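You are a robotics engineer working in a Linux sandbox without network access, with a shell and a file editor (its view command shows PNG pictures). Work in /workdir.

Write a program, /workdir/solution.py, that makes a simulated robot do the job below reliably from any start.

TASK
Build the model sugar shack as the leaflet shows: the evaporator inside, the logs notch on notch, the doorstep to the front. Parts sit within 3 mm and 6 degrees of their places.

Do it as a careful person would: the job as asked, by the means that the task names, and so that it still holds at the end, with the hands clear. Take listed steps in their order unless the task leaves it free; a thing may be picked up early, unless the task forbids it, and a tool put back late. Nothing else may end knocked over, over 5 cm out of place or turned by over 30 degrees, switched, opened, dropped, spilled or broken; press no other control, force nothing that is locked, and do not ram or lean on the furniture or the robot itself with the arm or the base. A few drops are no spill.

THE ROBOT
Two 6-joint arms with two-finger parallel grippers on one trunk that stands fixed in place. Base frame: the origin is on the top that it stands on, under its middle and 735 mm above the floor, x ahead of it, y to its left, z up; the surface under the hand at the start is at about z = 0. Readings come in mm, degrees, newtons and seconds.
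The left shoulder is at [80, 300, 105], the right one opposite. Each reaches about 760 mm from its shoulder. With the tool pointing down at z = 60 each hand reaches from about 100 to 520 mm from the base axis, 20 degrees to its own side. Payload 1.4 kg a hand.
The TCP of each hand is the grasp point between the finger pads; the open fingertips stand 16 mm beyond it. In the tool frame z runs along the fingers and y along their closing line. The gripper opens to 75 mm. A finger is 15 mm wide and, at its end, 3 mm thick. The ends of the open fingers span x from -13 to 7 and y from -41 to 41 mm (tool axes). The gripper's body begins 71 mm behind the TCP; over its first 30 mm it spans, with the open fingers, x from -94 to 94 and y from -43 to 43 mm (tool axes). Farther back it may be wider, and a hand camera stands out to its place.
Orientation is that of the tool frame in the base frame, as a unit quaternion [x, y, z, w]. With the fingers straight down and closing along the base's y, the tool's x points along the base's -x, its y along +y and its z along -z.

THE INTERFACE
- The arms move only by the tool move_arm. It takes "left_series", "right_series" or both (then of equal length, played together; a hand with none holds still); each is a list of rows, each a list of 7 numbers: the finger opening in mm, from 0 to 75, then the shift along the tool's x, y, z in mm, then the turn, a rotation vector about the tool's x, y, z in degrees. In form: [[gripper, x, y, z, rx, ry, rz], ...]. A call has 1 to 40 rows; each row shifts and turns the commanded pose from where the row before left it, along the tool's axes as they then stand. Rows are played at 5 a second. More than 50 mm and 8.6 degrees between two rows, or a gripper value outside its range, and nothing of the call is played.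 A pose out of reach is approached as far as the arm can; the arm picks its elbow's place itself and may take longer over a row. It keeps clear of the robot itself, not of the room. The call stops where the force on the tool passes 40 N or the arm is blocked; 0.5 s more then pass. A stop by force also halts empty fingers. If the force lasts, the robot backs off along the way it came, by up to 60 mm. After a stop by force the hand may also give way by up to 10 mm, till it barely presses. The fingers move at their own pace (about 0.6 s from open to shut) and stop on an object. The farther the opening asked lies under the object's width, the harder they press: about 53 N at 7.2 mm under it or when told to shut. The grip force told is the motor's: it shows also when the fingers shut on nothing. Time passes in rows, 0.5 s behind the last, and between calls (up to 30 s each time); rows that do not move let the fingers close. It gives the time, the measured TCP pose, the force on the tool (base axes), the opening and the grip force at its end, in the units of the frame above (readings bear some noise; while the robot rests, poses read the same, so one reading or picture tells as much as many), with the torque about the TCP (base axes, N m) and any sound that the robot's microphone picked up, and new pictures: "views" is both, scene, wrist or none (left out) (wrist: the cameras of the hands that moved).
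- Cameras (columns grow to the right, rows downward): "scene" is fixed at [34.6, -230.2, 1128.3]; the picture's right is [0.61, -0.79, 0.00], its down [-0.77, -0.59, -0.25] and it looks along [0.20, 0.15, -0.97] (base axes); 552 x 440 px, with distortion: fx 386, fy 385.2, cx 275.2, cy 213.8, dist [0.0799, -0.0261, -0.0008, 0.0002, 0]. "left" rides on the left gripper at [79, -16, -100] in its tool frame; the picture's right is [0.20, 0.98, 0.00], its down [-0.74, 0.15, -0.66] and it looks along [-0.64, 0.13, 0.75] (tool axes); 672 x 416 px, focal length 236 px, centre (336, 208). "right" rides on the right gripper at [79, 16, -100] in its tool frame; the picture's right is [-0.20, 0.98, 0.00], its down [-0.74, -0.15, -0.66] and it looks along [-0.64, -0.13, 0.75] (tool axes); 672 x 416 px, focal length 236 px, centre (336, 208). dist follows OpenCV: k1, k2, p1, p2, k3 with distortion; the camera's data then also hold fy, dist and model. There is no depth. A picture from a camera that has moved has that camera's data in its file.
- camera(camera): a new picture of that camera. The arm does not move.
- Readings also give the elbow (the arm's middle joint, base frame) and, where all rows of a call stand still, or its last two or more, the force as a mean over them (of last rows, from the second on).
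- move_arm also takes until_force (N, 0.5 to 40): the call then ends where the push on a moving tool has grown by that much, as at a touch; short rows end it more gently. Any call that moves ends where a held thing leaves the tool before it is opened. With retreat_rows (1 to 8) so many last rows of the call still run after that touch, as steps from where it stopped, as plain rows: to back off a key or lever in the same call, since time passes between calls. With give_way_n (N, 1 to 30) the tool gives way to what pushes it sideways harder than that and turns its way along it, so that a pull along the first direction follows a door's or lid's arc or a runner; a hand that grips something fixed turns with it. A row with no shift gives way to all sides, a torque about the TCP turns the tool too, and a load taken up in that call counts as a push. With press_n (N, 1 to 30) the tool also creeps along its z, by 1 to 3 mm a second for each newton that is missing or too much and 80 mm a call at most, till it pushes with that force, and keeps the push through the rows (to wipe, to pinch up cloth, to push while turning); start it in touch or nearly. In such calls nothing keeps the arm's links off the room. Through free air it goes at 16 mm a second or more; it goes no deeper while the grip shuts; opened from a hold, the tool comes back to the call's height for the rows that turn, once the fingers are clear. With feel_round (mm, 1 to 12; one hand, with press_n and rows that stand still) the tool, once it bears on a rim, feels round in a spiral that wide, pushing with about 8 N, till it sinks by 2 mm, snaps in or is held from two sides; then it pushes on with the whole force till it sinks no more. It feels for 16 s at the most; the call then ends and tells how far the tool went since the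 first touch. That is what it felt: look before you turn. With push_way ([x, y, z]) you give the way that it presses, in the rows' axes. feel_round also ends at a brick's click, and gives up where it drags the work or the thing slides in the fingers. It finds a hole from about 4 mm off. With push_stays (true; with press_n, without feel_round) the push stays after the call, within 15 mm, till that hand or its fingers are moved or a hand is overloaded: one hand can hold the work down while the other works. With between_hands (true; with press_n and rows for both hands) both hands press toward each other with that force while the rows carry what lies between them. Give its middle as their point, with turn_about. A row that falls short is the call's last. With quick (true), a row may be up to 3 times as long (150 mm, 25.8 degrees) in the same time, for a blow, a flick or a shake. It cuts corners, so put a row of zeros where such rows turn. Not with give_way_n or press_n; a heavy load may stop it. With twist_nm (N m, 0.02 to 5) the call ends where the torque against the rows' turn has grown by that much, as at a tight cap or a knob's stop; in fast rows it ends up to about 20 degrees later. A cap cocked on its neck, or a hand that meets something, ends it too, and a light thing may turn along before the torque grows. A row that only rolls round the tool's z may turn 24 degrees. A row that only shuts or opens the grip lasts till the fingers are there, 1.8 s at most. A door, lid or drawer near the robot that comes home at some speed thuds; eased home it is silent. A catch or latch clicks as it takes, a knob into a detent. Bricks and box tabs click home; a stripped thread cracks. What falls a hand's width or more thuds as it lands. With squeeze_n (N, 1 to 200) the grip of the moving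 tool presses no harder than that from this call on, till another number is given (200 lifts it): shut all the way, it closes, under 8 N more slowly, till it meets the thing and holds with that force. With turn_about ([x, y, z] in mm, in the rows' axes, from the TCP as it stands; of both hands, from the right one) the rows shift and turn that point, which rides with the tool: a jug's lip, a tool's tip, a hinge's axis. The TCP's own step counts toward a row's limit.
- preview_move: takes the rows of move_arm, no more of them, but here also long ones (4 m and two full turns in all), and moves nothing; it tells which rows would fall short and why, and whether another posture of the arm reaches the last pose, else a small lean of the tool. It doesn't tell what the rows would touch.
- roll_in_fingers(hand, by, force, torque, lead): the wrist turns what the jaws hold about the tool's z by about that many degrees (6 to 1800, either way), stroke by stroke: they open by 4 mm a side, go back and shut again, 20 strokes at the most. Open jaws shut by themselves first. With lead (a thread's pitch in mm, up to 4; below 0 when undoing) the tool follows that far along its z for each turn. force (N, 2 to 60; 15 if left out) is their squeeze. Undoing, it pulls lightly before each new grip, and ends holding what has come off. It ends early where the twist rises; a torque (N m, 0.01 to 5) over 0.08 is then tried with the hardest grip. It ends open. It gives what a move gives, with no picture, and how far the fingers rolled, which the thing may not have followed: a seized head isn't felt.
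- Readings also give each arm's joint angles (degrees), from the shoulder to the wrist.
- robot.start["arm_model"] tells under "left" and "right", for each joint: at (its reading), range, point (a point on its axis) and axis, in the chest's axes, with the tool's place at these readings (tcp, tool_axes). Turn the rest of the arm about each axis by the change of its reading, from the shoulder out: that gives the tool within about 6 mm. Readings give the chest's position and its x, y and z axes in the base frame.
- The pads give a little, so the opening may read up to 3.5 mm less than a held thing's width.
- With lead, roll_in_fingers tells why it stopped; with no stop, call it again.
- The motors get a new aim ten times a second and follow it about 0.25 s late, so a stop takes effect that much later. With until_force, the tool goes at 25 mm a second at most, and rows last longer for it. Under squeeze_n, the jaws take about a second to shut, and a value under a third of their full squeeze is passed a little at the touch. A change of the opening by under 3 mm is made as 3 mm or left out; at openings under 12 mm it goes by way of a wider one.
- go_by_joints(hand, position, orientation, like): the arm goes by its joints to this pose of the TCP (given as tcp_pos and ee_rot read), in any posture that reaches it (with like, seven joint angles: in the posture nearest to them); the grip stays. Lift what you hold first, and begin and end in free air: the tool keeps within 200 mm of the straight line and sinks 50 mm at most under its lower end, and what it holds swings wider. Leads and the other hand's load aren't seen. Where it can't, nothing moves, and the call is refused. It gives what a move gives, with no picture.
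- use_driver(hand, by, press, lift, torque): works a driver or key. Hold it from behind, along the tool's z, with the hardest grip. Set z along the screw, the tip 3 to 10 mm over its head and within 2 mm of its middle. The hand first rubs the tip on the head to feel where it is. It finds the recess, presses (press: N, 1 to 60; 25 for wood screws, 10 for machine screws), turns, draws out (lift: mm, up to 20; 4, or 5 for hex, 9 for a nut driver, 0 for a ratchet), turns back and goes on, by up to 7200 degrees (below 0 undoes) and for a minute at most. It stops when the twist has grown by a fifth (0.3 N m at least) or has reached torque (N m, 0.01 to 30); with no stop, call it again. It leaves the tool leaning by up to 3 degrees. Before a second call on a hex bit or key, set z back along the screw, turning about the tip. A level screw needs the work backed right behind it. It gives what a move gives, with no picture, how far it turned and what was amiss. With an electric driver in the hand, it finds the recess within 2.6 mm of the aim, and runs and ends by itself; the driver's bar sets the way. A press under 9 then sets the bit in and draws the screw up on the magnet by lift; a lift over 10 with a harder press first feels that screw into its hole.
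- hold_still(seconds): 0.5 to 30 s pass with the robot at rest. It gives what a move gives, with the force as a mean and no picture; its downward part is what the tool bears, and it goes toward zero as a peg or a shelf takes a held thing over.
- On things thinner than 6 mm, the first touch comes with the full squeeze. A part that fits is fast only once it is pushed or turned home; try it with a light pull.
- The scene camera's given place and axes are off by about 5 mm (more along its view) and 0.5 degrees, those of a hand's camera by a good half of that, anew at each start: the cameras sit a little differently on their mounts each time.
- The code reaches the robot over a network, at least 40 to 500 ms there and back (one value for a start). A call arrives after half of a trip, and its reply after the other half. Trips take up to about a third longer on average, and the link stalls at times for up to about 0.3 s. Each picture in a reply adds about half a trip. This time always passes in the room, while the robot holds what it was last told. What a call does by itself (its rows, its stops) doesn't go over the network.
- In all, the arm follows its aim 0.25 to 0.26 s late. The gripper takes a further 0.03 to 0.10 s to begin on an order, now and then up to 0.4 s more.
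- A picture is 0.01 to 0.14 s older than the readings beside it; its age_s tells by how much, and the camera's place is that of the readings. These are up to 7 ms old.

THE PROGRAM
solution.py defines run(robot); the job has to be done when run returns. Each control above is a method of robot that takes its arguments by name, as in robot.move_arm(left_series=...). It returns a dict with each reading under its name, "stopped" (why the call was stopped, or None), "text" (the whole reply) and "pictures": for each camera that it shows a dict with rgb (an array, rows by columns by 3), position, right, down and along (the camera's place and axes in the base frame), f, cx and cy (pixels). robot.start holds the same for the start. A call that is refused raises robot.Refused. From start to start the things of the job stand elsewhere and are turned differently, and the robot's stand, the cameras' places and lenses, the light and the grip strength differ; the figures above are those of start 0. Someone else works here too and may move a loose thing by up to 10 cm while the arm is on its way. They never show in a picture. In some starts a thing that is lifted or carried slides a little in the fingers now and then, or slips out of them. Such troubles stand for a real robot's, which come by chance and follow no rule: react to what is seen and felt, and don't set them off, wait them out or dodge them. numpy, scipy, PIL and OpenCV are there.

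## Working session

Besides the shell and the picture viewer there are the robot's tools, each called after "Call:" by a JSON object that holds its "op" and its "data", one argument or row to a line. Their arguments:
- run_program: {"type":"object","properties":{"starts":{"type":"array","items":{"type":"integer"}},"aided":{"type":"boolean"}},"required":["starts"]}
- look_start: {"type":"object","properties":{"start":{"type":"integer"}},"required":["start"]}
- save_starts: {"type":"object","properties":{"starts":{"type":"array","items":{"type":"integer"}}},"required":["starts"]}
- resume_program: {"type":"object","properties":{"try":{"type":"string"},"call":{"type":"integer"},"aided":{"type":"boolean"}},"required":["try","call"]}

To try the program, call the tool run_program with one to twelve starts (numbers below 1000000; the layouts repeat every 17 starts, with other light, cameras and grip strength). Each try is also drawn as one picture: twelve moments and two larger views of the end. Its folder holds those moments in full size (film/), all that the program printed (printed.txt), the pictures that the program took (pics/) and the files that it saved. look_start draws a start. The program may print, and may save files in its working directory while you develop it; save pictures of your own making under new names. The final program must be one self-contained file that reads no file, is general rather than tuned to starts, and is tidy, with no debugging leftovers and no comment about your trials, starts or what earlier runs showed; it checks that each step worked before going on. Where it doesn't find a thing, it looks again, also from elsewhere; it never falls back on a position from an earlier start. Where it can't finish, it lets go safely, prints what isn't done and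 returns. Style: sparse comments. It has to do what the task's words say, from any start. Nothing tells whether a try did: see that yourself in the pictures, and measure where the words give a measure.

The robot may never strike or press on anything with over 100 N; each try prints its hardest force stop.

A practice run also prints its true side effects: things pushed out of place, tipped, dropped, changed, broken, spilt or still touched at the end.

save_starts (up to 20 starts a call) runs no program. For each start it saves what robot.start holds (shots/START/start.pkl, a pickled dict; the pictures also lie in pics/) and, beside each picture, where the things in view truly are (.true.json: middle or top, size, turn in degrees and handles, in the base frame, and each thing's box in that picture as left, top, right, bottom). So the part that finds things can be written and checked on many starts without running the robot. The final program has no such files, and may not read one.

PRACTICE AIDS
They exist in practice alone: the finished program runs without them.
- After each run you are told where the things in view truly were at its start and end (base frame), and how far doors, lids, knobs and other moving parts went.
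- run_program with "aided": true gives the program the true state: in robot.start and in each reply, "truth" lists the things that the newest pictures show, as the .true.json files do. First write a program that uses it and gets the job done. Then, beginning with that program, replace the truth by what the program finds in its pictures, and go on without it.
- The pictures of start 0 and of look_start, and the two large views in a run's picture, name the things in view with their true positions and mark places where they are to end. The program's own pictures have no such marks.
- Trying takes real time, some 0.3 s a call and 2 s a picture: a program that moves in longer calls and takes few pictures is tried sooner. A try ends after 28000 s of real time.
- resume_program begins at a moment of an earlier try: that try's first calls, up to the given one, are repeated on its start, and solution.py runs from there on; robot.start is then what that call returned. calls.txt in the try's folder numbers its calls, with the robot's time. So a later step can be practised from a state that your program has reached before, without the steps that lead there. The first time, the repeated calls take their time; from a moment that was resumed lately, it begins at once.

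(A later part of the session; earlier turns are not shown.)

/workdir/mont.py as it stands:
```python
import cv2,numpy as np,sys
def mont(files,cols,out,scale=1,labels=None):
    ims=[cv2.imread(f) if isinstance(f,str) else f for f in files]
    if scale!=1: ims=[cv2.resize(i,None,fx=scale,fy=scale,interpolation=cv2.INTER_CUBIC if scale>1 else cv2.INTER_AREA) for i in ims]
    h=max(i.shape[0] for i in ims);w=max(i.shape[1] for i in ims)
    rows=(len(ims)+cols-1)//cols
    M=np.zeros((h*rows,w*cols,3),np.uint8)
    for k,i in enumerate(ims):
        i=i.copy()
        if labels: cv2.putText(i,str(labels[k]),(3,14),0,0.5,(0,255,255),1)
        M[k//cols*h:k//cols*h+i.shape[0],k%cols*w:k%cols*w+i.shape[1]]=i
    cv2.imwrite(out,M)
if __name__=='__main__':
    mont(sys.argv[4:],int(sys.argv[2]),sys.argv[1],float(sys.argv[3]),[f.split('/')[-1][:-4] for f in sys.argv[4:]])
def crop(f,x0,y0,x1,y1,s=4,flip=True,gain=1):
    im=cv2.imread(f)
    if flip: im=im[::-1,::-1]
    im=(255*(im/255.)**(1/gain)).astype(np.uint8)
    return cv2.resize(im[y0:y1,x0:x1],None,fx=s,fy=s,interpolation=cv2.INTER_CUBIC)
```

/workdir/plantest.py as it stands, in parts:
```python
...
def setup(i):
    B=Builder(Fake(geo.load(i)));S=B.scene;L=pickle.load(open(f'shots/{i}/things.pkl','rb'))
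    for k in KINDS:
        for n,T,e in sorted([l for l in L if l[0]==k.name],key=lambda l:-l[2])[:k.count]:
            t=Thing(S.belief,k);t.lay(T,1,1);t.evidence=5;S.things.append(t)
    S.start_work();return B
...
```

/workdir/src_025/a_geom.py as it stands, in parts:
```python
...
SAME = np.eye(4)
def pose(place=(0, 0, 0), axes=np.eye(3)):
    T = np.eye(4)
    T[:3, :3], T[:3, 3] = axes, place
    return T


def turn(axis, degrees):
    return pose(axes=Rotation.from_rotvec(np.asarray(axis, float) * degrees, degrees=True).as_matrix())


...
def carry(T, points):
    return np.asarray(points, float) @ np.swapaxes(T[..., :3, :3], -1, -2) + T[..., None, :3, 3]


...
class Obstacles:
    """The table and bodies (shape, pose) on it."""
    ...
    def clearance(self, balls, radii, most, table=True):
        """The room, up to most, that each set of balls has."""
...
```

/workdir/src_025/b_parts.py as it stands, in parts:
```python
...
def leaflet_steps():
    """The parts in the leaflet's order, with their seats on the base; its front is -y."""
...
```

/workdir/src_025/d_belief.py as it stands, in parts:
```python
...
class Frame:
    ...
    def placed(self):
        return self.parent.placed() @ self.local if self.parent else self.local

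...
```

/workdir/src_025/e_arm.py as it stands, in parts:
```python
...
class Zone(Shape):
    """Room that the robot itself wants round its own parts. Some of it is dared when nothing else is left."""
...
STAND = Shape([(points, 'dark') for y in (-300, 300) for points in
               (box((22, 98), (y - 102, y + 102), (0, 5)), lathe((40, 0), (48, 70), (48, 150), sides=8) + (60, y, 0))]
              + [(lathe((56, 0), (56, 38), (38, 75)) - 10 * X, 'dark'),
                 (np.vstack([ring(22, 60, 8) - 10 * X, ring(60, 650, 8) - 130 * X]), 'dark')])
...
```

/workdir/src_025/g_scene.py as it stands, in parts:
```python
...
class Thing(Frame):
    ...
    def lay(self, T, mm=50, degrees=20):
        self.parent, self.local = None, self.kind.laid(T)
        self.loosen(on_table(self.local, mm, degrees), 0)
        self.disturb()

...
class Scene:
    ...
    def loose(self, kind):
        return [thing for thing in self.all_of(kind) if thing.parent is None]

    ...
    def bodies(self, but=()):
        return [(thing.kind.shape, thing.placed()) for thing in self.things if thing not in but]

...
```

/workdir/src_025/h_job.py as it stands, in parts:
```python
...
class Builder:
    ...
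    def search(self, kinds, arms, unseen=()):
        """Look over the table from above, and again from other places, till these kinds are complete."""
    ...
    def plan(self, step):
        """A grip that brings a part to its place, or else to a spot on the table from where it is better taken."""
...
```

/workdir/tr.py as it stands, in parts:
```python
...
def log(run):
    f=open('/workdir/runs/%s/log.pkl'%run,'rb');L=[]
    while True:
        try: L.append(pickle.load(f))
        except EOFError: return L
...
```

```bash
cd /workdir && cat src/f_plan.py src/d_belief.py; cut -c1-200 src/c0_colour.py
```

```text
# ---------------------------------------------------------------- planning moves

def postures_along(path):
    lines = []
    for a, b in zip(path, path[1:]):
        lines.append(np.linspace(a, b, 2 + int(np.linalg.norm((b - a) * (9, 9, 7, 5, 4, 2)) / 16)))
    return np.vstack(lines)


def find_path(arm, goal, obstacles, rng):
    """Joint angles to pass on the way to the goal, as low and direct as keeps a margin; None if there is no way."""
    start = arm.q
    load = carry(arm.held.local, arm.held.kind.skin) if arm.held else np.zeros((0, 3))
    opening = arm.width if arm.held else max(arm.width, arm.opening)
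    ends = np.array([start, goal])
    end_rooms, end_places = arm.clearance(ends, obstacles, opening, load), arm.forward(ends)[:, :3, 3]

    def free(path, margin):
        q = postures_along(path)
        if arm.chain.leeway(q).min() < min(1, arm.chain.leeway(start) - .1):
            return False
        away = np.linalg.norm(arm.forward(q)[:, None, :3, 3] - end_places, axis=2)
        need = np.minimum((end_rooms - 1.5 + margin / 130 * away).min(1), margin)
        return all((arm.clearance(q[k::4], obstacles, opening, load, margin + 1) >= need[k::4]).all()
                   for k in range(min(4, len(q))))

    def raised(q, degrees):
        return q + degrees * np.array([0, -1, -.15, 0, 0, 0])

    def lifted(q, by):
        up = arm.inverse(shifted(arm.forward(q), by))
        return up if arm.chain.leeway(up) > 2 else raised(q, by[2] / 7)

    def exits(q):
        near = np.array([lifted(q, by) for by in rng.uniform((-60, -60, 0), (60, 60, 70), (60, 3))])
        near = near[np.argsort(-arm.clearance(near, obstacles, opening, load, 30))]
        return [posture for posture in near[:25] if free([q, posture], 6)][:6] or [q]

    def direct():
        yield []
        for low, high in ((25, 0), (40, 4), (50, 10), (60, 18), (60, 30)):
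            a, b = lifted(start, low * Z), lifted(goal, low * Z)
            yield from ([a, b], [a, raised((a + b) / 2, high + 4), b], [a, raised(a, high + 4), raised(b, high + 4), b])

    def roundabout():
        for a, b in 2 * list(itertools.product(exits(start), exits(goal))):
            middle = raised((a + b) / 2, rng.uniform(0, 40)) + rng.normal(0, 1, 6) * (15, 10, 20, 20, 15, 15)
            yield [a, middle, b]

    for margin, options in ((19, direct), (14, direct), (14, roundabout), (10, direct), (10, roundabout), (6, direct),
                            (6, roundabout), (4, roundabout)):
        for via in options():
            if free([start] + via + [goal], margin):
                return via + [goal]
    return None


def viewpoints(arm, spots, rng, height):
    """Random postures with the hand above this height, and how well the camera sees each spot from them."""
    q = rng.uniform((-115, -50, 45, 20, 35, -112), (115, 40, 135, 82, 145, 112), (30000, 6))
    T = arm.forward(q)
    camera = T @ arm.camera.local
    lowest = carry(T, arm.hand_points(75)[::25])[..., 2].min(1)
    good = (arm.chain.leeway(q) > 5) & (lowest > height) & (lowest < height + 130) & (camera[:, 2, 2] < -.6)
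    q, camera = q[good][:1500], camera[good][:1500]
    rays = spots - camera[:, None, :3, 3]
    x, y, z = np.moveaxis(rays @ camera[:, :3, :3], 2, 0)
    beside_hand = (y < -.12 * z) | (abs(x + .1 * arm.sign * z) > .55 * z + .6 * y)
    in_view = (abs(x) < 1.25 * z) & (abs(y) < .76 * z) & beside_hand
    distance = np.linalg.norm(rays, axis=2)
    return q, in_view * np.minimum((rays[..., 2] / distance) ** 2 * ((height + 150) / distance) ** 2, .7)


TAKING, LEAVING = np.array([20, 15, 11]), np.array([18, 11, 6])  # how much wider than a part the fingers may stand
HEIGHTS = np.array([0, 5, 10, 16, 22, 29, 36, 44, 53, 63, 75, 90])


def way_out(tools):
    """The direction nearest to straight up in which open fingers slide off a part."""
    up = Z - tools[..., :3, 1] * tools[..., 2:3, 1]
    return up / (np.linalg.norm(up, axis=-1, keepdims=True) + 1e-9)


def way_in(heights, away):
    """Offsets of a carried part from its place: straight up, then aside as well."""
    return np.multiply.outer(heights, Z) + np.multiply.outer(np.clip(np.subtract(heights, 14) * .7, 0, 10), away)


def reach_costs(arm, tools):
    """How awkward each tool pose is for the arm and its camera (inf if it is out of reach)."""
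    costs = np.full(len(tools), np.inf)
    down = np.flatnonzero((tools[:, 2, 2] < -.15) & (abs(tools[:, 2, 1]) < .72))
    tools = tools[down]
    leeway = arm.chain.leeway(arm.inverse(np.array([tools, shifted(tools, 25 * way_out(tools))]))).min(0)
    cost = np.arccos(-tools[:, 2, 2].clip(-1, 1)) ** 2 + 3 * abs(tools[:, 2, 1]) + 1.5 * np.maximum(1 - leeway / 14, 0)
    cost += np.maximum(.55 + tools[:, 2, :3] @ arm.camera.local[:3, 2], 0)
    for T in arm.shunned:
        cost += np.exp(-np.linalg.norm((tools - T) * (2, 2, 2, .05), axis=(1, 2)) ** 2)
    costs[down] = np.where(leeway > 3.5, cost, np.inf)
    return costs


def free_height(rooms, clear, leeway):
    """Index of the first height from which the arm can travel freely, and the least room up to there."""
    ample = rooms * (clear & (np.minimum.accumulate(leeway) > 2.5) & (HEIGHTS > 20))
    first = np.argmax(ample > min(8.5, ample.max() - .5))
    return first, min(rooms[:first + 1].min(), ample[first] - 2.5)


def access(arm, kind, T, grasp, openings, obstacles, away=0 * Z):
    """How a hand gets to and from a part at T, empty and laden, with the most room."""
    tool, best = T @ grasp, Fit(room=0, cost=np.inf)
    if arm.clearance(arm.inverse(tool[None]), obstacles, openings[-1], most=2)[0] <= 0:
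        return best
    tools = np.tile(tool, (len(HEIGHTS), 1, 1))
    laden = shifted(tools, way_in(HEIGHTS, away))
    q = arm.inverse(laden)
    lift, most = free_height(arm.clearance(q, obstacles, openings[-1] - 6, most=10),
                             obstacles.clearance(carry(laden @ inv(grasp), kind.skin), 0, 10) > 8.5, arm.chain.leeway(q))
    if most <= 0:
        return best

    def beside(poses, opening):
        points = carry(inv(T) @ poses, arm.hand_points(opening)).reshape(-1, 3)
        return (kind.shape.distance(points).reshape(len(poses), -1) - arm.padding).min(1)

    up, along = way_out(tool), np.cross(way_out(tool), tool[:3, 1])
    for way in up, -tool[:3, 2], .8 * up + .6 * along, .8 * up - .6 * along:
        empty = shifted(tools, HEIGHTS[:, None] * way)
        q, off_part = arm.inverse(empty), beside(empty, 0) > 4
        for opening in np.minimum(openings, 75):
            gaps = beside(empty, opening)
            rise, room = free_height(np.minimum(arm.clearance(q, obstacles, opening, most=10), gaps), off_part,
                                     arm.chain.leeway(q))
            room = min(room, most)
            if room > best.room + .2:
                best = Fit(room=room, cost=2 * max(1 - room / 6, 0) ** 2 + 2 * max(1.5 - room, 0), opening=opening,
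                           way=way, rise=HEIGHTS[rise], lift=HEIGHTS[lift])
            if room > min(gaps.min() - .1, 6):
                break
        if best.room > min(3, most - .2):
            break
    return best


class Site:
    """What each grip costs each arm at one end of a carry. The room round a grip is checked only when asked.

    The places are (pose, the thing that lies there or None), and obstacles(arm, thing) tells what else is near."""

    def __init__(self, arms, kind, places, taking, obstacles, away=0 * Z):
        self.arms, self.kind, self.places, self.taking, self.obstacles, self.away = arms, kind, places, taking, obstacles, away
        self.grasps, self.known = kind.picks if taking else kind.grasps, {}
        self.costs = np.array([np.concatenate([reach_costs(arm, T @ self.grasps) + kind.costs / 2 for arm in arms])
                               for T, _ in places])
        self.unchecked = np.ones(self.costs.shape, bool)
        self.least, self.open = self.costs.min(0), self.unchecked[0].copy()

    def option(self, k):
        a, g = divmod(k, len(self.grasps))
        return self.arms[a], g, self.costs[:, k].argmin()

    def check(self, k):
        arm, g, i = self.option(k)
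        (T, thing), grip = self.places[i], self.kind.grips[g]
        openings = grip.span + TAKING if self.taking else grip.width + LEAVING
        key = arm, thing, openings[0], np.int32(np.rint(T @ self.grasps[g] * (50, 50, 50, 2))).tobytes()
            self.known[key] = access(arm, self.kind, T, self.grasps[g], openings, self.obstacles(arm, thing), self.away).cost
        self.costs[i, k] += self.known[key]
        self.unchecked[i, k] = False
        i = self.costs[:, k].argmin()
        self.least[k], self.open[k] = self.costs[i, k], self.unchecked[i, k]


def best_grip(start, end, limit, effort):
    """A cheap grip under the limit that serves at both sites, or None. It grows less choosy as it goes on."""
    known = len(start.known) + len(end.known)
    while True:
        spent, costs = len(start.known) + len(end.known) - known, start.least + end.least
        ranks = np.where(costs < limit, costs + (.05 + spent / 400) * (1. * start.open + end.open), np.inf)
        k = ranks.argmin()
        if ranks[k] == np.inf or spent > effort:
            return None
        if not start.open[k] and not end.open[k]:
            arm, g, i = start.option(k)
            return Fit(**{**vars(start.kind.grips[g]), 'cost': costs[k]}, arm=arm, thing=start.places[i][1], spot=None)
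        max([site for site in (end, start) if site.open[k]], key=lambda site: len(site.known)).check(k)
# ---------------------------------------------------------------- estimating poses

class Belief:
    """One Kalman filter over the errors of the arms, the cameras and the things."""

    def __init__(self):
        self.P = np.zeros((0, 0))
        self.members = []

    def add(self, member, covariance):
        member.slot = np.arange(len(covariance)) + len(self.P)
        self.members.append(member)
        self.P = block_diag(self.P, covariance)

    def remove(self, member):
        self.members.remove(member)
        self.P = np.delete(np.delete(self.P, member.slot, 0), member.slot, 1)
        for other in self.members:
            other.slot = other.slot - len(member.slot) * (other.slot > member.slot[0])

    def doubt(self, J):
        return J @ self.P @ J.T

    def renew(self, member, J, noise):
        """The member's error becomes J times all errors, plus noise."""
        self.P[member.slot] = J @ self.P
        self.P[:, member.slot] = self.P @ J.T
        self.P[np.ix_(member.slot, member.slot)] += noise

    def update(self, J, information, pull):
        """Take in a measurement, given as its information and that times its residual."""
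        cross = self.P @ J.T
        gain = cross @ np.linalg.inv(np.eye(len(J)) + information @ J @ cross)
        self.P -= gain @ information @ cross.T
        self.P = (self.P + self.P.T) / 2
        errors = gain @ pull
        for member in self.members:
            member.correct(errors[member.slot])


class Frame:
    """An uncertain pose relative to a parent (None for the table); its error is taken along its own axes."""

    def __init__(self, belief, parent, local, covariance):
        self.belief, self.parent, self.local = belief, parent, local
        belief.add(self, covariance)

    def correct(self, error):
        self.local = self.local @ twist_pose(error)

    def placed(self):
        return self.parent.placed() @ self.local if self.parent else self.local

    def jacobian(self):
        J = adjoint(inv(self.local)) @ self.parent.jacobian() if self.parent else np.zeros((6, len(self.belief.P)))
        J[:, self.slot] += np.eye(6)
        return J

    def seen_from(self, other):
        """Its pose in the other's frame, and that pose's Jacobian."""
        if other is None:
            return self.placed(), self.jacobian()
        T = inv(other.placed()) @ self.placed()
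        return T, self.jacobian() - adjoint(inv(T)) @ other.jacobian()

    def attach(self, parent, noise):
        self.local, J = self.seen_from(parent)
        self.parent = parent
        self.belief.renew(self, J, noise)

    def loosen(self, noise, keep=1.):
        self.belief.renew(self, keep * np.eye(len(self.belief.P))[self.slot], noise)

    def constrain(self, other, T, covariance):
        """Learn that its pose in the other's frame is near T."""
        now, J = self.seen_from(other)
        information = np.linalg.inv(covariance)
        self.belief.update(J, information, information @ pose_twist(inv(now) @ T))
# ---------------------------------------------------------------- colours

# Per material, blobs of log(red / green), log(green / blue) and log(green), each less the table's:
# share, mean, standard deviations, correlations.
COLOURS = {
    'table': [(.79, 0, .01, -.01, .024, .045, .16, .43, -.35, -.14),
              (.19, 0, .01, -.01, .024, .045, .16, .43, -.35, -.14),
              (.02, -.08, -.2, .19, .059, .097, .24, .85, -.72, -.58)],
    'light wood': [(.87, .18, .05, -.35, .04, .089, .21, .54, -.52, -.25),
                   (.13, .23, .22, -.75, .058, .103, .25, .65, -.55, -.6)],
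    'dark wood': [(.82, .13, -.23, -.75, .066, .083, .22, .73, -.44, -.38),
                  (.18, .13, -.03, -.9, .106, .113, .34, .43, -.6, -.54)],
    'green': [(.92, -.42, -.02, -.17, .028, .048, .19, -.37, -.15, -.01),
              (.08, -.27, .15, -.77, .126, .153, .35, .03, -.1, -.78)],
    'red': [(.57, .73, -.3, -.86, .072, .06, .2, .38, -.38, -.48),
            (.43, .49, -.33, -.61, .142, .091, .25, .41, -.74, -.51)],
    'blue': [(.73, -.5, -.8, -.48, .086, .071, .21, .86, -.28, -.26),
             (.27, -.3, -.62, -.79, .085, .098, .3, .86, .31, .19)],
    'yellow': [(.64, .03, .6, .11, .028, .174, .17, .36, -.52, -.04),
               (.36, .14, .77, -.45, .051, .219, .26, .26, -.66, .16)],
    'grey': [(.87, -.16, -.34, -.31, .056, .084, .31, .85, -.59, -.48),
             (.13, -.36, -.69, -.72, .113, .122, .27, .89, -.47, -.55)],
    'dark': [(.68, -.01, -.12, -1.41, .051, .116, .27, .71, -.25, -.1),
             (.32, -.14, -.39, -1.08, .053, .083, .21, .77, -.04, .12)],
    'white': [(.62, -.19, -.4, .33, .029, .042, .24, .41, -.45, -.38),
              (.38, 0, -.23, -.44, .263, .109, .33, -.38, -.66, -.15)],
    'steel': [(.68, -.22, -.44, -.32, .03, .043, .37, .43, -.28, -.05),
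              (.2, -.13, -.34, -.32, .062, .087, .2, .85, -.04, -.04),
              (.12, -.02, -.11, -.41, .041, .096, .16, .71, .05, .02)],
}
```

```bash
cd /workdir && cat src/c1_vision.py
```

```text
COLOUR_LOW, COLOUR_STEP, COLOUR_BINS = np.array([-1.3, -1.7, -2.6]), np.array([.03, .05, .15]), np.array([100, 70, 28])
LIKELY, SURE = .8, .92  # shares of a thing's edges that the picture bears out
GREYS = np.isin(MATERIALS, ['grey', 'dark', 'white', 'steel'])
ALIKE = np.eye(len(GREYS), dtype=bool) | np.outer(GREYS, GREYS)


def colour_table():
    """Log densities of every colour bin for each material; the last stands for mirrors and what is unknown."""
    colours = COLOUR_LOW + (np.indices(COLOUR_BINS).reshape(3, -1).T + .5) * COLOUR_STEP
    density = np.zeros((len(colours), len(COLOURS)))
    for i, material in enumerate(COLOURS):
        for share, *blob in COLOURS[material]:
            ab, al, bl = blob[6:]
            covariance = np.array([[1, ab, al], [ab, 1, bl], [al, bl, 1]]) * np.outer(blob[3:6], blob[3:6]) * 1.5
            d = colours - blob[:3]
            square = (d @ np.linalg.inv(covariance) * d).sum(1)
            density[:, i] += share * (1 + square / 9) ** -6 / np.sqrt(np.linalg.det(covariance))
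    return np.float32(np.log(np.c_[density, .8 * density[:, 0] + .2 * density.mean(1)] + .3))


COLOUR_TABLE = colour_table()
WOOD = np.float32(COLOUR_TABLE[:, 0] > np.maximum(COLOUR_TABLE[:, 1:-1].max(1), 1))


def colour_features(rgb):
    red, green, blue = np.moveaxis(np.log(rgb + 6), -1, 0)
    return np.stack([red - green, green - blue, green], -1)


# ---------------------------------------------------------------- pictures

def camera_pose(picture):
    axes = np.array([picture['right'], picture['down'], picture['along']], float).T
    return pose(picture['position'], Rotation.from_matrix(axes).as_matrix())


class View:
    """A picture with its optics. Poses handed to it are in the camera's frame."""

    def __init__(self, picture, camera, table_colour=(.3, .55, 4.7)):
        self.camera, self.rgb = camera, np.asarray(picture['rgb'], np.float32)
        self.height, self.width = self.rgb.shape[:2]
        self.focal = np.array([picture['f'], picture.get('fy', picture['f'])], float)
        self.centre = np.array([picture['cx'], picture['cy']], float) - .5
        if picture.get('dist') is not None:
            K = np.array([[self.focal[0], 0, self.centre[0]], [0, self.focal[1], self.centre[1]], [0, 0, 1]])
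            self.rgb = cv2.undistort(self.rgb, K, np.array(picture['dist'], float))
        features = colour_features(cv2.GaussianBlur(self.rgb, (0, 0), .7))
        self.table_colour = self.wood_colour(features, table_colour)
        bins = np.clip((features - self.table_colour - COLOUR_LOW) / COLOUR_STEP, 0, COLOUR_BINS - 1).astype(np.int32)
        self.colour = np.ravel_multi_index(np.moveaxis(bins, -1, 0), COLOUR_BINS)
        self.wood = WOOD[self.colour]

    def wood_colour(self, features, before):
        """The table's colour, against which all others are taken."""
        pixels = self.grid(6)
        seen = features[pixels[:, 1], pixels[:, 0]][over_table(self.on_level(pixels, 0))]
        wood = seen[(seen[:, 0] > .03) & (seen[:, 0] < .6) & (seen[:, 1] > .22) & (seen[:, 1] > .9 * seen[:, 0])]
        return np.median(wood, 0) if len(wood) > 250 else np.array(before)

    def grid(self, step):
        return np.mgrid[step // 2:self.height:step, step // 2:self.width:step].reshape(2, -1)[::-1].T

    def project(self, points):
        return points[..., :2] * (1 / np.maximum(points[..., 2:], 1)) * self.focal + self.centre

    def rays(self, pixels):
        return np.c_[(pixels - self.centre) / self.focal, np.ones(len(pixels))]

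    def on_level(self, pixels, height):
        camera = self.camera.placed()
        rays = self.rays(pixels) @ camera[:3, :3].T
        return camera[:3, 3] + rays * (height - camera[2, 3]) / np.minimum(rays[:, 2:], -1e-6)

    def inside(self, pixels, margin=0):
        u, v = pixels[..., 0], pixels[..., 1]
        return (u >= margin) & (v >= margin) & (u <= self.width - 1 - margin) & (v <= self.height - 1 - margin)

    def at(self, image, pixels):
        u, v = (np.clip(pixels[..., i] + .5, 0, n - 1).astype(int) for i, n in enumerate((self.width, self.height)))
        return image[v, u]

    def odds(self, pixels, material, other=-1):
        """Log odds that the pixels show the material rather than the other."""
        colour = self.at(self.colour, pixels)
        return np.clip(COLOUR_TABLE[colour, material] - COLOUR_TABLE[colour, other], -2, 2)

    def covered(self, bodies):
        """The picture's part that the bodies cover."""
        mask = np.zeros((self.height, self.width), np.uint8)
        for shape, T in bodies:
            for points, _ in shape.solids:
                points = carry(T, points)
                front, back = points[points[:, 2] > 8], points[points[:, 2] <= 8]
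                if len(front):
                    cut = front[:, None] + (back - front[:, None]) * (front[:, None, 2:] - 8) / (
                        front[:, None, 2:] - back[:, 2:])
                    outline = np.int32(np.rint(self.project(np.vstack([front, cut.reshape(-1, 3)]))))
                    cv2.fillConvexPoly(mask, cv2.convexHull(outline), 1)
        return mask

    def bounds(self, shape, T):
        corners = carry(T, shape.corners)
        if corners[:, 2].min() < 5:
            return np.array([[0, 0], [self.width, self.height]]) - 1e4 * (corners[:, 2].max() < 5)
        outline = self.project(corners)
        return np.array([outline.min(0), outline.max(0)])

    def near(self, bodies, others, margin=30):
        """Those of the others that may overlap the bodies in the picture."""
        own = np.vstack([self.bounds(*body) for body in bodies])
        low, high = own.min(0) - margin, own.max(0) + margin
        return [other for other in others for a, b in [self.bounds(*other)] if ((a < high) & (b > low)).all()]

    def cast(self, bodies, pixels):
        """Depth, body, material and normal seen at the pixels."""
        rays = self.rays(pixels)
        depth, body = np.full(len(rays), np.inf), np.full(len(rays), -1)
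        material, normal = np.full(len(rays), -1), np.zeros((len(rays), 3))
        for i, (shape, T) in enumerate(bodies):
            low, high = self.bounds(shape, T)
            near = np.flatnonzero(((pixels >= low) & (pixels <= high)).all(1))
            if len(near):
                t, face = shape.cast(-T[:3, 3] @ T[:3, :3], rays[near] @ T[:3, :3])
                closer = t < depth[near]
                near, face = near[closer], face[closer]
                depth[near], body[near] = t[closer], i
                material[near], normal[near] = shape.face_material[face], shape.planes[face, :3] @ T[:3, :3].T
        return depth, body, material, normal

    def appearance(self, kinds, hiders):
        """Pixels that parts (kind, pose) should show, what share of them that is, and the mean odds of their colours."""
        points = np.vstack([carry(T, kind.surface[0]) for kind, T in kinds])
        normals = np.vstack([kind.surface[1] @ T[:3, :3].T for kind, T in kinds])
        materials = np.concatenate([kind.surface[2] for kind, _ in kinds])
        area = np.maximum(-(points * normals).sum(1), 0) * self.focal.prod() / np.maximum(points[:, 2], 40) ** 3
        pixels = self.project(points)
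        shown = np.flatnonzero((area > 0) & (points[:, 2] > 10) & self.inside(pixels))
        if not len(shown):
            return 0, 0, 0
        depth, body = self.cast([(kind.shape, T) for kind, T in kinds] + hiders, pixels[shown])[:2]
        bare = depth > points[shown, 2] - 1
        area[shown[~bare & (body < len(kinds))]] = 0
        shown = shown[bare]
        seen = area[shown].sum() + 1e-9
        return seen, seen / (area.sum() + 1e-9), area[shown] @ self.odds(pixels[shown], materials[shown]) / seen

    def edge_points(self, bodies, hiders, spacing):
        """Points on the bodies' visible edges, with their outward normals and the materials on both sides."""
        found = []
        for i, (shape, T) in enumerate(bodies):
            ends = carry(T, shape.corners)[shape.edges]
            facing = (shape.sides @ T[:3, :3].T * ends[:, :1]).sum(2) < 0
            use = (facing[:, 0] != facing[:, 1]) | (facing[:, 0] & shape.sharp)
            use = np.flatnonzero(use & (ends[:, :, 2].min(1) > 10))
            run = np.diff(self.project(ends[use]), axis=1)[:, 0]
            length = np.linalg.norm(run, axis=1) + 1e-9
            count = np.where(length > 1.5, np.clip(np.round(length / spacing), 1, 150), 0).astype(int)
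            k = np.repeat(np.arange(len(use)), count)
            share = (np.arange(len(k)) - (np.cumsum(count) - count)[k] + .5) / count[k]
            a, b = ends[use[k], 0], ends[use[k], 1]
            share = share * a[:, 2] / (share * a[:, 2] + (1 - share) * b[:, 2])
            found.append(np.c_[a + (b - a) * share[:, None], (run / length[:, None])[k, ::-1] * (1, -1),
                               np.minimum(length / np.maximum(count, 1) / spacing, 1)[k], shape.drawn[use[k]],
                               np.full(len(k), i)])
        found = np.vstack(found)
        found = found[self.inside(self.project(found[:, :3]), 3)]
        points, normals, drawn = found[:, :3], found[:, 3:5], found[:, 6] > 0
        pixels = self.project(points)
        seen = self.cast(bodies + hiders, np.vstack([pixels - .4 * normals, pixels + .4 * normals]))
        depth, body, material, normal = (np.stack(np.split(a, 2)) for a in seen)
        miss = np.abs(depth - points[:, 2])
        grazing = np.clip(abs((normal * points).sum(2)) / points[:, 2] * 5, .12, 1)
        own = (body == found[:, 7]) & (miss * grazing < 1 + .02 * points[:, 2])
        flip = own[1] & (~own[0] | (miss[1] < miss[0]))
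        normals = np.where(flip[:, None], -normals, normals)
        inner, outer = np.where(flip, material[::-1], material)
        beyond = np.where(flip, depth[0], depth[1]) - points[:, 2]
        differs = (inner != outer) | ((normal[0] * normal[1]).sum(1) < .72) | (beyond > 2 + .02 * points[:, 2])
        keep = own.any(0) & (differs | drawn) & (beyond > -1 - .02 * points[:, 2])
        return dict(points=points[keep], pixels=pixels[keep], normals=normals[keep], weight=found[keep, 5],
                    inner=inner[keep], outer=outer[keep])

    def edge_scores(self, edges, reach):
        """How much each place along the edge points' normals looks like that edge, in half-pixel steps."""
        steps = np.arange(-reach - 4, reach + 4.1, .5)
        grid = edges['pixels'][:, None] + edges['normals'][:, None] * steps[:, None]
        along = edges['normals'][:, None, ::-1] * (1.2, -1.2)
        colour = sum(cv2.remap(self.rgb, np.float32(grid + k * along), None, cv2.INTER_LINEAR,
                               borderMode=cv2.BORDER_REPLICATE) for k in (-1, 0, 1)) / 3
        contrast = np.linalg.norm(colour[:, 10:-6] - colour[:, 6:-10], axis=2)
        strength = contrast / (contrast + 6 + .12 * colour[:, 8:-8].mean(2))
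        total = np.cumsum(self.odds(grid, edges['inner'][:, None], edges['outer'][:, None]), axis=1)
        drop = ((total[:, 7:-9] - total[:, 1:-15]) - (total[:, 14:-2] - total[:, 8:-8])) / 6 / 3.5
        least = np.where((edges['outer'] < 0) & ~over_table(self.on_level(edges['pixels'], 0)), .35, .02)[:, None]
        agreement = np.where(ALIKE[edges['inner'], edges['outer']][:, None], .45, np.clip(.15 + drop, least, 1))
        return strength * agreement * self.inside(grid[:, 8:-8], 1), contrast

    def fit(self, bodies, start, prior, hiders, spacing=4):
        """Move bodies, given relative to a frame, as one onto their edges in the picture.

        The prior is the covariance of the frame's error along its own axes."""
        frame, stiffness = start, np.linalg.inv(prior)
        for stage, width in enumerate((0, 0, 2.2, 1.3, .8)):
            edges = self.edge_points([(shape, frame @ T) for shape, T in bodies], hiders, spacing)
            if len(edges['points']) < 8:
                return None
            p, n, weight = edges['points'], edges['normals'] * self.focal, edges['weight']
            pull = np.c_[n, -(n * p[:, :2]).sum(1) / p[:, 2]] / p[:, 2:] @ frame[:3, :3]
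            J = np.c_[pull, np.cross(carry(inv(frame), p), pull)]
            moved = pose_twist(inv(start) @ frame)
            if not width:
                wander = np.percentile(np.sqrt(((J @ prior) * J).sum(1)), 80)
                reach = int(np.clip(2.5 * wander, 4, 8 if stage else 45))
                scores = self.edge_scores(edges, reach)[0] * weight[:, None]
                frame = frame @ twist_pose(best_shift(scores, J, moved, stiffness, reach))
                continue
            reach = int(2.5 * width + 1.5)
            scores, contrast = self.edge_scores(edges, reach)
            steps = np.arange(-reach, reach + .1, .5)
            peak = (contrast[:, 1:-1] >= contrast[:, :-2]) & (contrast[:, 1:-1] >= contrast[:, 2:])
            k = 1 + (scores[:, 1:-1] * peak * np.exp(-.5 * (steps[1:-1] / (1.5 * width)) ** 2)).argmax(1)
            rows = np.arange(len(k))
            a, b, c = (contrast[rows, k + i] for i in (-1, 0, 1))
            offset = steps[k] + np.clip(.25 * (c - a) / np.maximum(2 * b - a - c, 1e-6), -.25, .25)
            quality = scores[rows, k] * peak[rows, k - 1]
            shift = np.zeros(6)
            for _ in range(4):
                close = np.clip(1 - ((offset - J @ shift) / (2.5 * width)) ** 2, 0, 1) ** 2
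                trusted = J.T * weight * quality * close
                shift = np.linalg.solve(trusted @ J + stiffness, trusted @ offset - stiffness @ moved)
            frame = frame @ twist_pose(shift)
        matched = (np.abs(offset - J @ shift) < 1.2) & (quality > .08)
        return Fit(frame=frame, information=trusted @ J, pull=trusted @ (offset - J @ shift), edges=edges,
                   matched=matched, count=weight.sum(), match=weight @ matched / weight.sum(),
                   score=weight @ (quality * close) / weight.sum())

    def match(self, parts, T, prior, hiders):
        """Fit parts (kind, pose relative to T) to the picture; None if they are hardly in view."""
        hiders = self.near([(kind.shape, T @ local) for kind, local in parts], hiders, 80)
        area, share, _ = self.appearance([(kind, T @ local) for kind, local in parts], hiders)
        if area < 60 or share < .2 and area < 1500:
            return None
        fit = self.fit([(kind.shape, local) for kind, local in parts], T, prior, hiders, np.clip(area ** .5 / 25, 2.5, 6))
        if fit is None or fit.count < 15:
            return None
        fit.area, fit.share, fit.colour = self.appearance([(kind, fit.frame @ local) for kind, local in parts], hiders)
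        fit.match *= np.clip(.7 + .3 * fit.colour, 0, 1)
        fit.merit = fit.count * (fit.match - .7)
        return fit

    def roll_odds(self, kind, T, hiders):
        """Log odds of each roll of a log, from its outline at the notches. The side toward its shadow counts less."""
        level = T @ turn(X, -roll_of(self.camera.placed() @ T))
        eye, odds = inv(level)[:3, 3], np.zeros(len(ROLLS))
        hidden = self.covered(self.near([(kind.shape, T)], hiders))
        across = np.cross(X, eye) / np.hypot(*eye[1:])
        stations = np.array([(-3, -2, -.5, .5, 2, 3), (-18, -16, -14, 14, 16, 18)])[..., None, None]
        for x, side in itertools.product((-kind.notch, kind.notch), (across, -across)):
            pixels = self.project(carry(level, (x + stations) * X + np.arange(1.25, 14, .5)[:, None] * side))
            wood = np.clip(self.odds(pixels, kind.surface[2][0], 0).mean(1) / 3 + .5, 0, 1)
            neck, body = 1 + wood.sum(1) / 2
            if self.inside(pixels, 2).all() and not self.at(hidden, pixels).any() and abs(body - 9.3) < 1.5:
                doubt = (.25 + .25 * np.linalg.norm(eye - x * X) / self.focal[0]) * (1 + 5 * max(-side[2], 0) ** 2)
                off = (body - neck - notch_outline(eye, x)) / (doubt + 5 * wood[:, -4:].mean())
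                odds -= 1.5 * np.log1p(off ** 2 / 3)
        return odds

    def guesses(self, kind, rest, free, rng):
        """Poses at which the free pixels show this kind's colours with bare table in front, best first."""
        points, normals, materials = kind.surface
        rest = shifted(rest, -carry(rest, points).mean(0) * (1, 1, 0))
        points, normals = carry(rest, points), normals @ rest[:3, :3].T
        telling = (normals[:, 2] > -.5 * np.linalg.norm(normals, axis=1)) & (materials != MATERIALS.index('any'))
        use = rng.permutation(np.flatnonzero(telling & (points[:, 2] < 110)))[:110]
        points, normals, materials = points[use], np.float32(normals[use]), materials[use]
        size, top, camera = kind.shape.size, points[:, 2].max(), self.camera.placed()
        border, outward = footprint(carry(rest, kind.shape.corners), 6 + size / 60)

        def merit(guess):
            T = np.tile(SAME, (len(guess), 1, 1))
            T[:, :3, :3], T[:, :2, 3] = spin(2, guess[:, 2]), guess[:, :2]
            T = np.float32(inv(camera) @ T)
            eye = -np.einsum('gk,gkj->gj', T[:, :3, 3], T[:, :3, :3])
            area = np.maximum(eye @ normals.T - (points * normals).sum(1), 0)
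            pixels = self.project(carry(T, points))
            seen = area * self.inside(pixels) * self.at(free, pixels)
            own = (seen * self.odds(pixels, materials)).sum(1) / (.7 * area + .3 * seen + 1e-9).sum(1)
            pixels = self.project(carry(T, border))
            shown = (eye @ outward.T > -6 * camera[2, 3] / top) * self.inside(pixels) * self.at(free, pixels)
            bare = (shown * self.at(self.wood, pixels)).sum(1) / (shown.sum(1) + 1)
            return own * bare ** 2

        pixels = self.grid(2)
        odds = np.max([self.odds(pixels, m) for m in np.unique(materials)], 0) * self.at(free, pixels)
        radius = size * self.focal[0] / camera[2, 3] / 2
        blobs = cv2.GaussianBlur(np.maximum(odds, 0).reshape((self.height // 2, -1)), (0, 0), 1 + radius / 16).ravel()
        places = self.on_level(pixels, rng.choice(points[:, 2], (len(pixels), 1)))[:, :2]
        chance = np.maximum(blobs - .25, 0) * self.at(cv2.blur(self.wood, (int(2 * radius) + 9,) * 2), pixels) ** 2
        chance = np.float64(chance) * in_reach(places) * (np.linalg.norm(places - camera[:2, 3], axis=1) < 2 * camera[2, 3])
        if np.count_nonzero(chance) < 6:
            return
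        guess = np.c_[places[rng.choice(len(chance), 2500, p=chance / chance.sum())], rng.uniform(*kind.yaws, 2500)]
        guess[:, :2] += rng.normal(0, size / 30, (len(guess), 2))
        merits = merit(guess)
        for _ in range(kind.count + 3):
            keep = np.argsort(-merits)[:300]
            guess, merits = guess[keep], np.minimum(merits[keep], merit(guess[keep]))
            first = best = guess[merits.argmax()]
            if merits.max() < .1:
                return
            for width in (1, .6, .35, .2):
                tries = best + np.r_[np.zeros((1, 3)), rng.normal(0, width, (120, 3))] * (size / 12, size / 12, 14)
                scores = merit(tries)
                best = tries[scores.argmax()]
            if scores.max() > .25:
                yield pose((*best[:2], 0)) @ turn(Z, best[2]) @ rest
            for place in (first, best):
                merits[np.linalg.norm(guess[:, :2] - place[:2], axis=1) < size / 8] = 0


def footprint(corners, margin):
    """Points on the table round a lying shape, and their outward directions."""
    foot = corners[corners[:, 2] < 14, :2]
    foot = foot[ConvexHull(foot).vertices]
    sides = np.roll(foot, -1, 0) - foot
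    length = np.linalg.norm(sides, axis=1)
    along = np.linspace(0, length.sum(), 28, endpoint=False)
    k = np.searchsorted(np.cumsum(length), along)
    points = np.r_[foot[k] + sides[k] * (1 - (np.cumsum(length)[k] - along) / length[k])[:, None], foot]
    outward = (sides / length[:, None])[:, ::-1] * (1, -1)
    outward = np.r_[outward[k], np.roll(outward, 1, 0)]
    return np.c_[points + margin * outward, np.zeros(len(points))], np.c_[outward, np.zeros(len(points))]


def over_table(places):
    return (places[..., 0] > -40) & (places[..., 0] < 680) & (abs(places[..., 1]) < 680)


def in_reach(places):
    return (places[..., 0] > -90) & (np.hypot(places[..., 0] - 60, abs(places[..., 1]) - 300) < 740)


def best_shift(scores, J, moved, stiffness, reach):
    """Search the pose shift under which most edge points land on edges, narrowing a cloud of guesses."""
    rng, mean = np.random.default_rng(0), np.zeros(6)
    cloud = np.linalg.inv(stiffness + (J.T @ J) / len(J) / reach ** 2 * 2)
    pick = np.arange(0, len(J), 1 + len(J) // 160)
    scores, J = np.float32(scores[pick]), J[pick]
    for _ in range(7 if reach > 8 else 3):
        blur = max(1, round(1.2 * np.sqrt(((J @ cloud) * J).sum(1).mean())))
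        smooth = cv2.blur(cv2.dilate(scores, np.ones((1, blur))), (blur | 1, 1))
        smooth[:, [0, -1]] = smooth.mean(1, keepdims=True)
        guesses = mean + rng.standard_normal((600, 6)) @ np.linalg.cholesky(cloud).T
        k = np.clip(np.rint(2 * (guesses @ J.T + reach)), 0, scores.shape[1] - 1).astype(int)
        total = guesses + moved
        merit = smooth[np.arange(len(J)), k].mean(1) - .003 * ((total @ stiffness) * total).sum(1)
        best = guesses[np.argsort(-merit)[:30]]
        mean, cloud = best.mean(0), np.cov(best.T) + .12 * cloud
    return mean
```

```bash
cd /workdir && cat tr.py; cat > t67.py <<'E'
import re,glob,sys,numpy as np
V=lambda s:[np.array(x.split(),float) for x in re.findall(r'\[([-\d. e]+)\]',s)]
for d in sorted(sum([glob.glob('runs/%s*'%a) for a in sys.argv[1:]],[])):
    out=[];step=None;first=False;seen=None;lifts=0;t=0
    for l in open(d+'/trace.txt'):
        if l.startswith('STEP'): step=l.split()[1]
        m=re.search(r' t(\d+) ',l)
        if m: t=m[1]
        if l.startswith('  grip') and float(l.split()[-1])>20: first=True;lifts+=1
        if 'held fit' in l:
            v=V(l)
            if len(v)>1 and np.linalg.norm(v[1][:3])>2.4 and (step,first)!=seen: out.append('%s%s(l%d,t%s):%.1f'%(step,'f' if first else '',lifts,t,np.linalg.norm(v[1][:3])));seen=step,first
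        if l.startswith('  look'): first=False
        if 'left the tool' in l: out.append('DROP %s(l%d,t%s)'%(step,lifts,t))
    print(d[5:],' '.join(out))
E
python3 t67.py 025 023 022; python3 - <<'E'
from tr import log
for r,c in (('025_start32',485),('025_start25',442)):
    L=log(r)
    for i in range(c-4,c+2):
        e=L[i]
        try: print(i,e[0],{k:e[2][k] for k in ('time_s','left_tcp_pos','left_opening','stopped')},e[2].get('text','')[-200:] if e[2]['stopped'] else '')
        except Exception as x: print(type(e),x,str(e)[:200]);break
E
```

```text
import pickle,sys,numpy as np
def log(run):
    f=open('/workdir/runs/%s/log.pkl'%run,'rb');L=[]
    while True:
        try: L.append(pickle.load(f))
        except EOFError: return L
def moves(run):
    "changes of things lying on the table"
    seen={}
    for i,(n,kw,o) in enumerate(log(run)):
        for t in o.get('truth') or []:
            c=np.array(t['centre']);key=(t['name'],*np.round(c).astype(int).tolist(),round(t['yaw']),t['tilt'])
            if key not in seen:
                near=[k for k in seen if k[0]==key[0] and np.abs(np.subtract(k[1:4],key[1:4])).max()<=1 and k[5]==key[5]]
                if not near and t['foot_top_z'][0]<2 and i: print(i,'t%.0f'%o['time_s'],key)
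            seen[key]=i
if __name__=='__main__':
    for r in sys.argv[1:]:
        print(r,[(t['name'],t['centre'],t['tilt']) for t in log(r)[0][2]['truth'] if t['tilt']]);moves(r)
022_start0 
022_start1 14f(l15,t760):3.0 14(l15,t784):8.0 15(l17,t914):4.0 16f(l19,t988):6.8
022_start10 
022_start12 16f(l18,t899):4.1 16(l18,t916):4.1
022_start13 
022_start15 1(l3,t212):3.4 9f(l14,t650):7.6 14(l20,t1284):3.5
022_start16 
022_start2 15(l17,t905):5.9
022_start3 1f(l3,t210):4.0 1(l6,t401):5.3
022_start5 
022_start7 15(l17,t785):11.5
022_start9 
023_start0 
023_start10 15f(l16,t1014):2.8
023_start11 8f(l9,t501):3.0
023_start12 15f(l17,t867):3.2 16f(l19,t976):5.4
023_start14 
023_start15 14f(l16,t790):10.8 19(l24,t1372):3.1
023_start16 17f(l18,t1074):2.7
023_start3 14(l15,t951):2.8 18(l19,t1204):6.2
023_start4 
023_start5 14f(l15,t866):6.5
023_start6 
023_start8 
025_start18 
025_start19 14(l16,t881):3.4
025_start21 
025_start22 15(l16,t1049):2.6
025_start23 15(l16,t1060):3.3
025_start24 
025_start25 DROP 9(l10,t556)
025_start26 0f(l1,t124):4.3
025_start29 
025_start30 16f(l25,t1431):12.5
025_start31 0(l1,t99):4.7 9(l10,t546):2.9 18(l20,t1057):3.9
025_start32 DROP 9(l11,t633) 19f(l25,t1500):3.7
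481 go_by_joints {'time_s': 644.5, 'left_tcp_pos': [507.5, 283.1, 32.5], 'left_opening': 16.5, 'stopped': None} 
482 go_by_joints {'time_s': 645.4, 'left_tcp_pos': [507.3, 283.0, 41.3], 'left_opening': 16.5, 'stopped': None} 
483 move_arm {'time_s': 646.4, 'left_tcp_pos': [507.4, 283.3, 41.2], 'left_opening': 16.5, 'stopped': None} 
484 move_arm {'time_s': 649.1, 'left_tcp_pos': [478.9, 178.0, 88.1], 'left_opening': 7.0, 'stopped': 'stopped in row 5 (left hand): the held thing left the tool; the commanded pose is now the measured one'} hest position: [-0.1, 0.1, 105.0]
chest axes: [[1.0, 0.0, 0.0], [0.0, 1.0, 0.0], [0.0, 0.0, 1.0]]
stopped in row 5 (left hand): the held thing left the tool; the commanded pose is now the measured one
485 go_by_joints {'time_s': 650.0, 'left_tcp_pos': [478.8, 177.9, 88.1], 'left_opening': 7.0, 'stopped': None} 
486 move_arm {'time_s': 653.9, 'left_tcp_pos': [378.8, 81.8, 220.8], 'left_opening': 7.0, 'stopped': None} 
438 go_by_joints {'time_s': 562.3, 'left_tcp_pos': [422.3, 281.8, 20.1], 'left_opening': 16.6, 'stopped': None} 
439 go_by_joints {'time_s': 563.1, 'left_tcp_pos': [423.5, 282.1, 27.1], 'left_opening': 16.6, 'stopped': None} 
440 go_by_joints {'time_s': 563.9, 'left_tcp_pos': [423.2, 281.0, 32.1], 'left_opening': 17.7, 'stopped': None} 
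441 go_by_joints {'time_s': 564.6, 'left_tcp_pos': [424.0, 281.3, 37.3], 'left_opening': 7.1, 'stopped': 'stopped (left hand): the held thing left the tool; the commanded pose is now the measured one'} , 363.1]
chest position: [0.0, 0.1, 104.9]
chest axes: [[1.0, 0.0, 0.0], [0.0, 1.0, 0.0], [0.0, 0.0, 1.0]]
stopped (left hand): the held thing left the tool; the commanded pose is now the measured one
442 go_by_joints {'time_s': 565.4, 'left_tcp_pos': [423.9, 281.2, 37.3], 'left_opening': 7.1, 'stopped': None} 
443 move_arm {'time_s': 568.2, 'left_tcp_pos': [390.1, 245.3, 222.7], 'left_opening': 7.1, 'stopped': None} 
```

```bash
cd /workdir && cat plantest.py; cat lib.py; cat sn.py; ls t6*.py t5*.py | xargs grep -l "rests"
```

```text
import os;os.environ['OMP_NUM_THREADS']='1';os.environ['OPENBLAS_NUM_THREADS']='1'
from replay import *
from multiprocessing import Pool
def setup(i):
    B=Builder(Fake(geo.load(i)));S=B.scene;L=pickle.load(open(f'shots/{i}/things.pkl','rb'))
    for k in KINDS:
        for n,T,e in sorted([l for l in L if l[0]==k.name],key=lambda l:-l[2])[:k.count]:
            t=Thing(S.belief,k);t.lay(T,1,1);t.evidence=5;S.things.append(t)
    S.start_work();return B
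def f(i):
    B=setup(i);out=[];t0=time.time()
    for st in B.steps:
        Zone.dared=0
        for tries in range(5):
            t1=time.time()
            try: g=B.plan(st)
            except Trouble: out.append('%s-XXX(%.0fs)'%(st.kind.name[:2],time.time()-t1));continue
            if g.cost>2.2 or g.spot is not None or st.kind is CHIMNEY: out.append('%s%s%.1f%s%s%s(%.0fs)'%(st.kind.name[:2],g.arm.side[0].upper(),g.cost,'~%d'%round((g.span-g.width)/.6) if g.span>g.width else '','' if g.spot is None else '*',' w%d z%d t%d'%(g.width,g.grasp[2,3],np.degrees(np.arccos(-g.grasp[2,2]))) if st.kind is CHIMNEY else '',time.time()-t1))
            if g.spot is None: g.thing.parent,g.thing.local=B.base,st.seat;break
            g.thing.lay(g.spot,1,1);st.thing=g.thing
        else: break
    print('%2d'%i,' '.join(out),'%.0fs'%(time.time()-t0),flush=True)
if __name__=='__main__':
    with Pool(2) as p: p.map(f,[int(a) for a in sys.argv[1:]] or range(17),1)
import glob
for _f in sorted(glob.glob('/workdir/src/*.py')): exec(compile(open(_f).read(),_f,'exec'))
np.set_printoptions(precision=2,suppress=True,linewidth=200)
import os;os.environ.setdefault('OMP_NUM_THREADS','1');os.environ.setdefault('OPENBLAS_NUM_THREADS','1')
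import lib,snap
from lib import *
from mont import mont
from replay import draw,yaw
def get(run,n):
    s=Fit(**snap.load(vars(lib),'/workdir/runs/%s/snap/%03d.pkl'%(run,n)));s.picture['rgb']=cv2.imdecode(s.picture['rgb'],1);s.S=s.B.scene
    s.arm=next((a for a in s.S.arms if a.camera is s.camera),None);return s
def tw(T): v=pose_twist(T);return np.r_[v[:3],np.degrees(v[3:])]
def werr(A,T): return np.r_[A[:3,3]-T[:3,3],np.degrees(Rotation.from_matrix(A[:3,:3]@T[:3,:3].T).as_rotvec())]
def crop(view,fit,s=4,pad=25,dots=True,size=None):
    P=fit.edges['pixels'];lo=np.maximum(P.min(0)-pad,0).astype(int);hi=np.minimum(P.max(0)+pad,(view.width,view.height)).astype(int)
    if size: s=size/(hi-lo).max()
    im=cv2.resize(view.rgb[lo[1]:hi[1],lo[0]:hi[0],::-1].astype(np.uint8),None,fx=s,fy=s,interpolation=cv2.INTER_CUBIC)
    if dots:
        for p,m in zip(P,fit.matched): cv2.circle(im,tuple(np.int32(((p-lo+.5)*s-.5)*16)),20,(255,255,0) if m else (255,0,255),-1,cv2.LINE_AA,4)
    im=im[::-1,::-1]
    if size: im=np.pad(im,((0,size+2-im.shape[0]),(0,size+2-im.shape[1]),(0,0)))
    return im.copy()
```

```bash
cd /workdir && cat > t68.py <<'E'
from plantest import *
import sys
def f(a):
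    i,si,ri,seed=a;B=setup(i);rng=np.random.default_rng(seed);S=B.scene
    for st in B.steps[:si]:
        t=S.loose(st.kind)[0];t.parent,t.local,t.seat=B.base,st.seat,st.seat;st.thing=t
    st=B.steps[si];t=S.loose(st.kind)[0];st.thing=t;p=t.placed()[:3,3]
    for k in range(200):
        T=pose((*(p[:2]+rng.normal(0,25+k/3,2)+(np.array([330,0])-p[:2])*rng.uniform(0,.4)),0))@turn(Z,rng.uniform(0,360))@st.kind.rests[ri]
        if Obstacles([(STAND,SAME)]+S.bodies([t])).clearance(carry(T,t.kind.skin)[None],0,32,table=False)[0]>3: break
    t.lay(T,1,1);out=[];t0=time.time();Zone.dared=0
    for tries in range(5):
        try: g=B.plan(st)
        except Trouble: out.append('X');continue
        out.append('%.1f%s'%(g.cost,'' if g.spot is None else '*'))
        if g.spot is None: break
        t.lay(g.spot,1,1);st.stopovers+=g.spot[2,2]>.99
    return a,'/'.join(out)+'(%.0fs)'%(time.time()-t0)
if __name__=='__main__':
    steps=leaflet_steps();names=sys.argv[1:]
    for si in (0,1,2,4,14,16,17,18,19):
        k=steps[si].kind
        if names and k.name.split()[0] not in names: continue
        for ri,R in enumerate(k.rests):
            if ri==0: continue
            with Pool(2) as p: r=p.map(f,[(i,si,ri,i) for i in (0,3,7,11)],1)
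            print(k.name,'down',(-R[2,:3]).round(2),' '.join(x for _,x in r),flush=True)
E
timeout 570 python3 t68.py
```

```text
door down [-1. -0. -0.] 2.0*/0.1(1s) X/X/X/X/X(7s) 2.0*/0.0(1s) 2.2(0s)
door down [ 1. -0. -0.] X/X/X/X/X(6s) 4.0*/0.1(1s) X/7.1*/0.0(3s) 2.6(1s)
door down [-0.  1. -0.] X/X/X/X/X(6s) X/X/X/X/X(7s) X/X/X/X/X(7s) X/X/X/X/X(6s)
door down [-0.   -0.98  0.22] X/X/X/X/X(6s) X/X/X/X/X(6s) X/X/X/X/X(6s) X/X/X/X/X(6s)
door down [-0. -0.  1.] X/X/X/X/X(5s) X/X/X/X/X(6s) X/X/X/X/X(6s) X/X/X/X/X(5s)
evaporator down [-1. -0. -0.] 1.8*/0.1(0s) 1.9*/0.1(1s) 2.1*/0.0(1s) X/X/X/X/X(12s)
evaporator down [-0.  1. -0.] X/X/X/X/X(8s) 2.2*/0.0(1s) X/X/X/X/X(7s) X/X/X/X/X(11s)
evaporator down [-0. -0.  1.] X/X/X/X/X(7s) X/X/X/X/X(8s) X/X/X/X/X(7s) X/X/X/X/X(8s)
short log down [-0.  1. -0.] 2.9*/2.9*/2.1(33s) 2.9*/3.1*/2.5*/0.4(44s) 3.0*/2.9*/1.6(43s) 3.1*/2.9*/1.6(46s)
long log down [-0.  1. -0.] 2.9*/3.0*/1.7*/0.7(51s) 2.9*/2.9*/2.1(25s) 2.9*/2.9*/2.1(33s) 2.9*/3.1*/2.1(42s)
gable down [-1. -0. -0.] X/X/X/X/X(14s) X/X/X/X/X(14s) X/X/X/X/X(13s) X/X/X/X/X(14s)
gable down [-0.   -0.57  0.82] X/X/X/X/X(14s) X/X/X/X/X(15s) X/X/X/X/X(13s) X/X/X/X/X(14s)
roof down [-1. -0. -0.] 1.9(0s) X/X/X/X/X(10s) 1.8*/0.4(1s) 1.8*/1.0(2s)
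roof down [-0.   -0.75  0.66] X/X/X/X/X(8s) X/X/X/X/X(10s) X/X/X/X/X(9s) X/X/X/X/X(8s)
roof down [-0. -0.  1.] X/X/X/X/X(8s) X/X/X/X/X(9s) X/X/X/X/X(8s) X/X/X/X/X(8s)
cupola down [-0.98 -0.   -0.18] 1.5(0s) X/X/X/X/X(16s) 1.3*/0.4(1s) 1.3*/0.6(2s)
cupola down [-0.    1.   -0.09] X/X/X/X/X(12s) X/X/X/X/X(14s) X/X/X/X/X(13s) X/X/X/X/X(9s)
cupola down [-0.   -0.48  0.88] X/X/X/X/X(11s) X/X/X/X/X(14s) X/X/X/X/X(13s) X/X/X/X/X(9s)
barrel down [-1. -0. -0.] 1.9(2s) X/X/X/X/X(93s) 1.9(1s) 1.9(2s)
```

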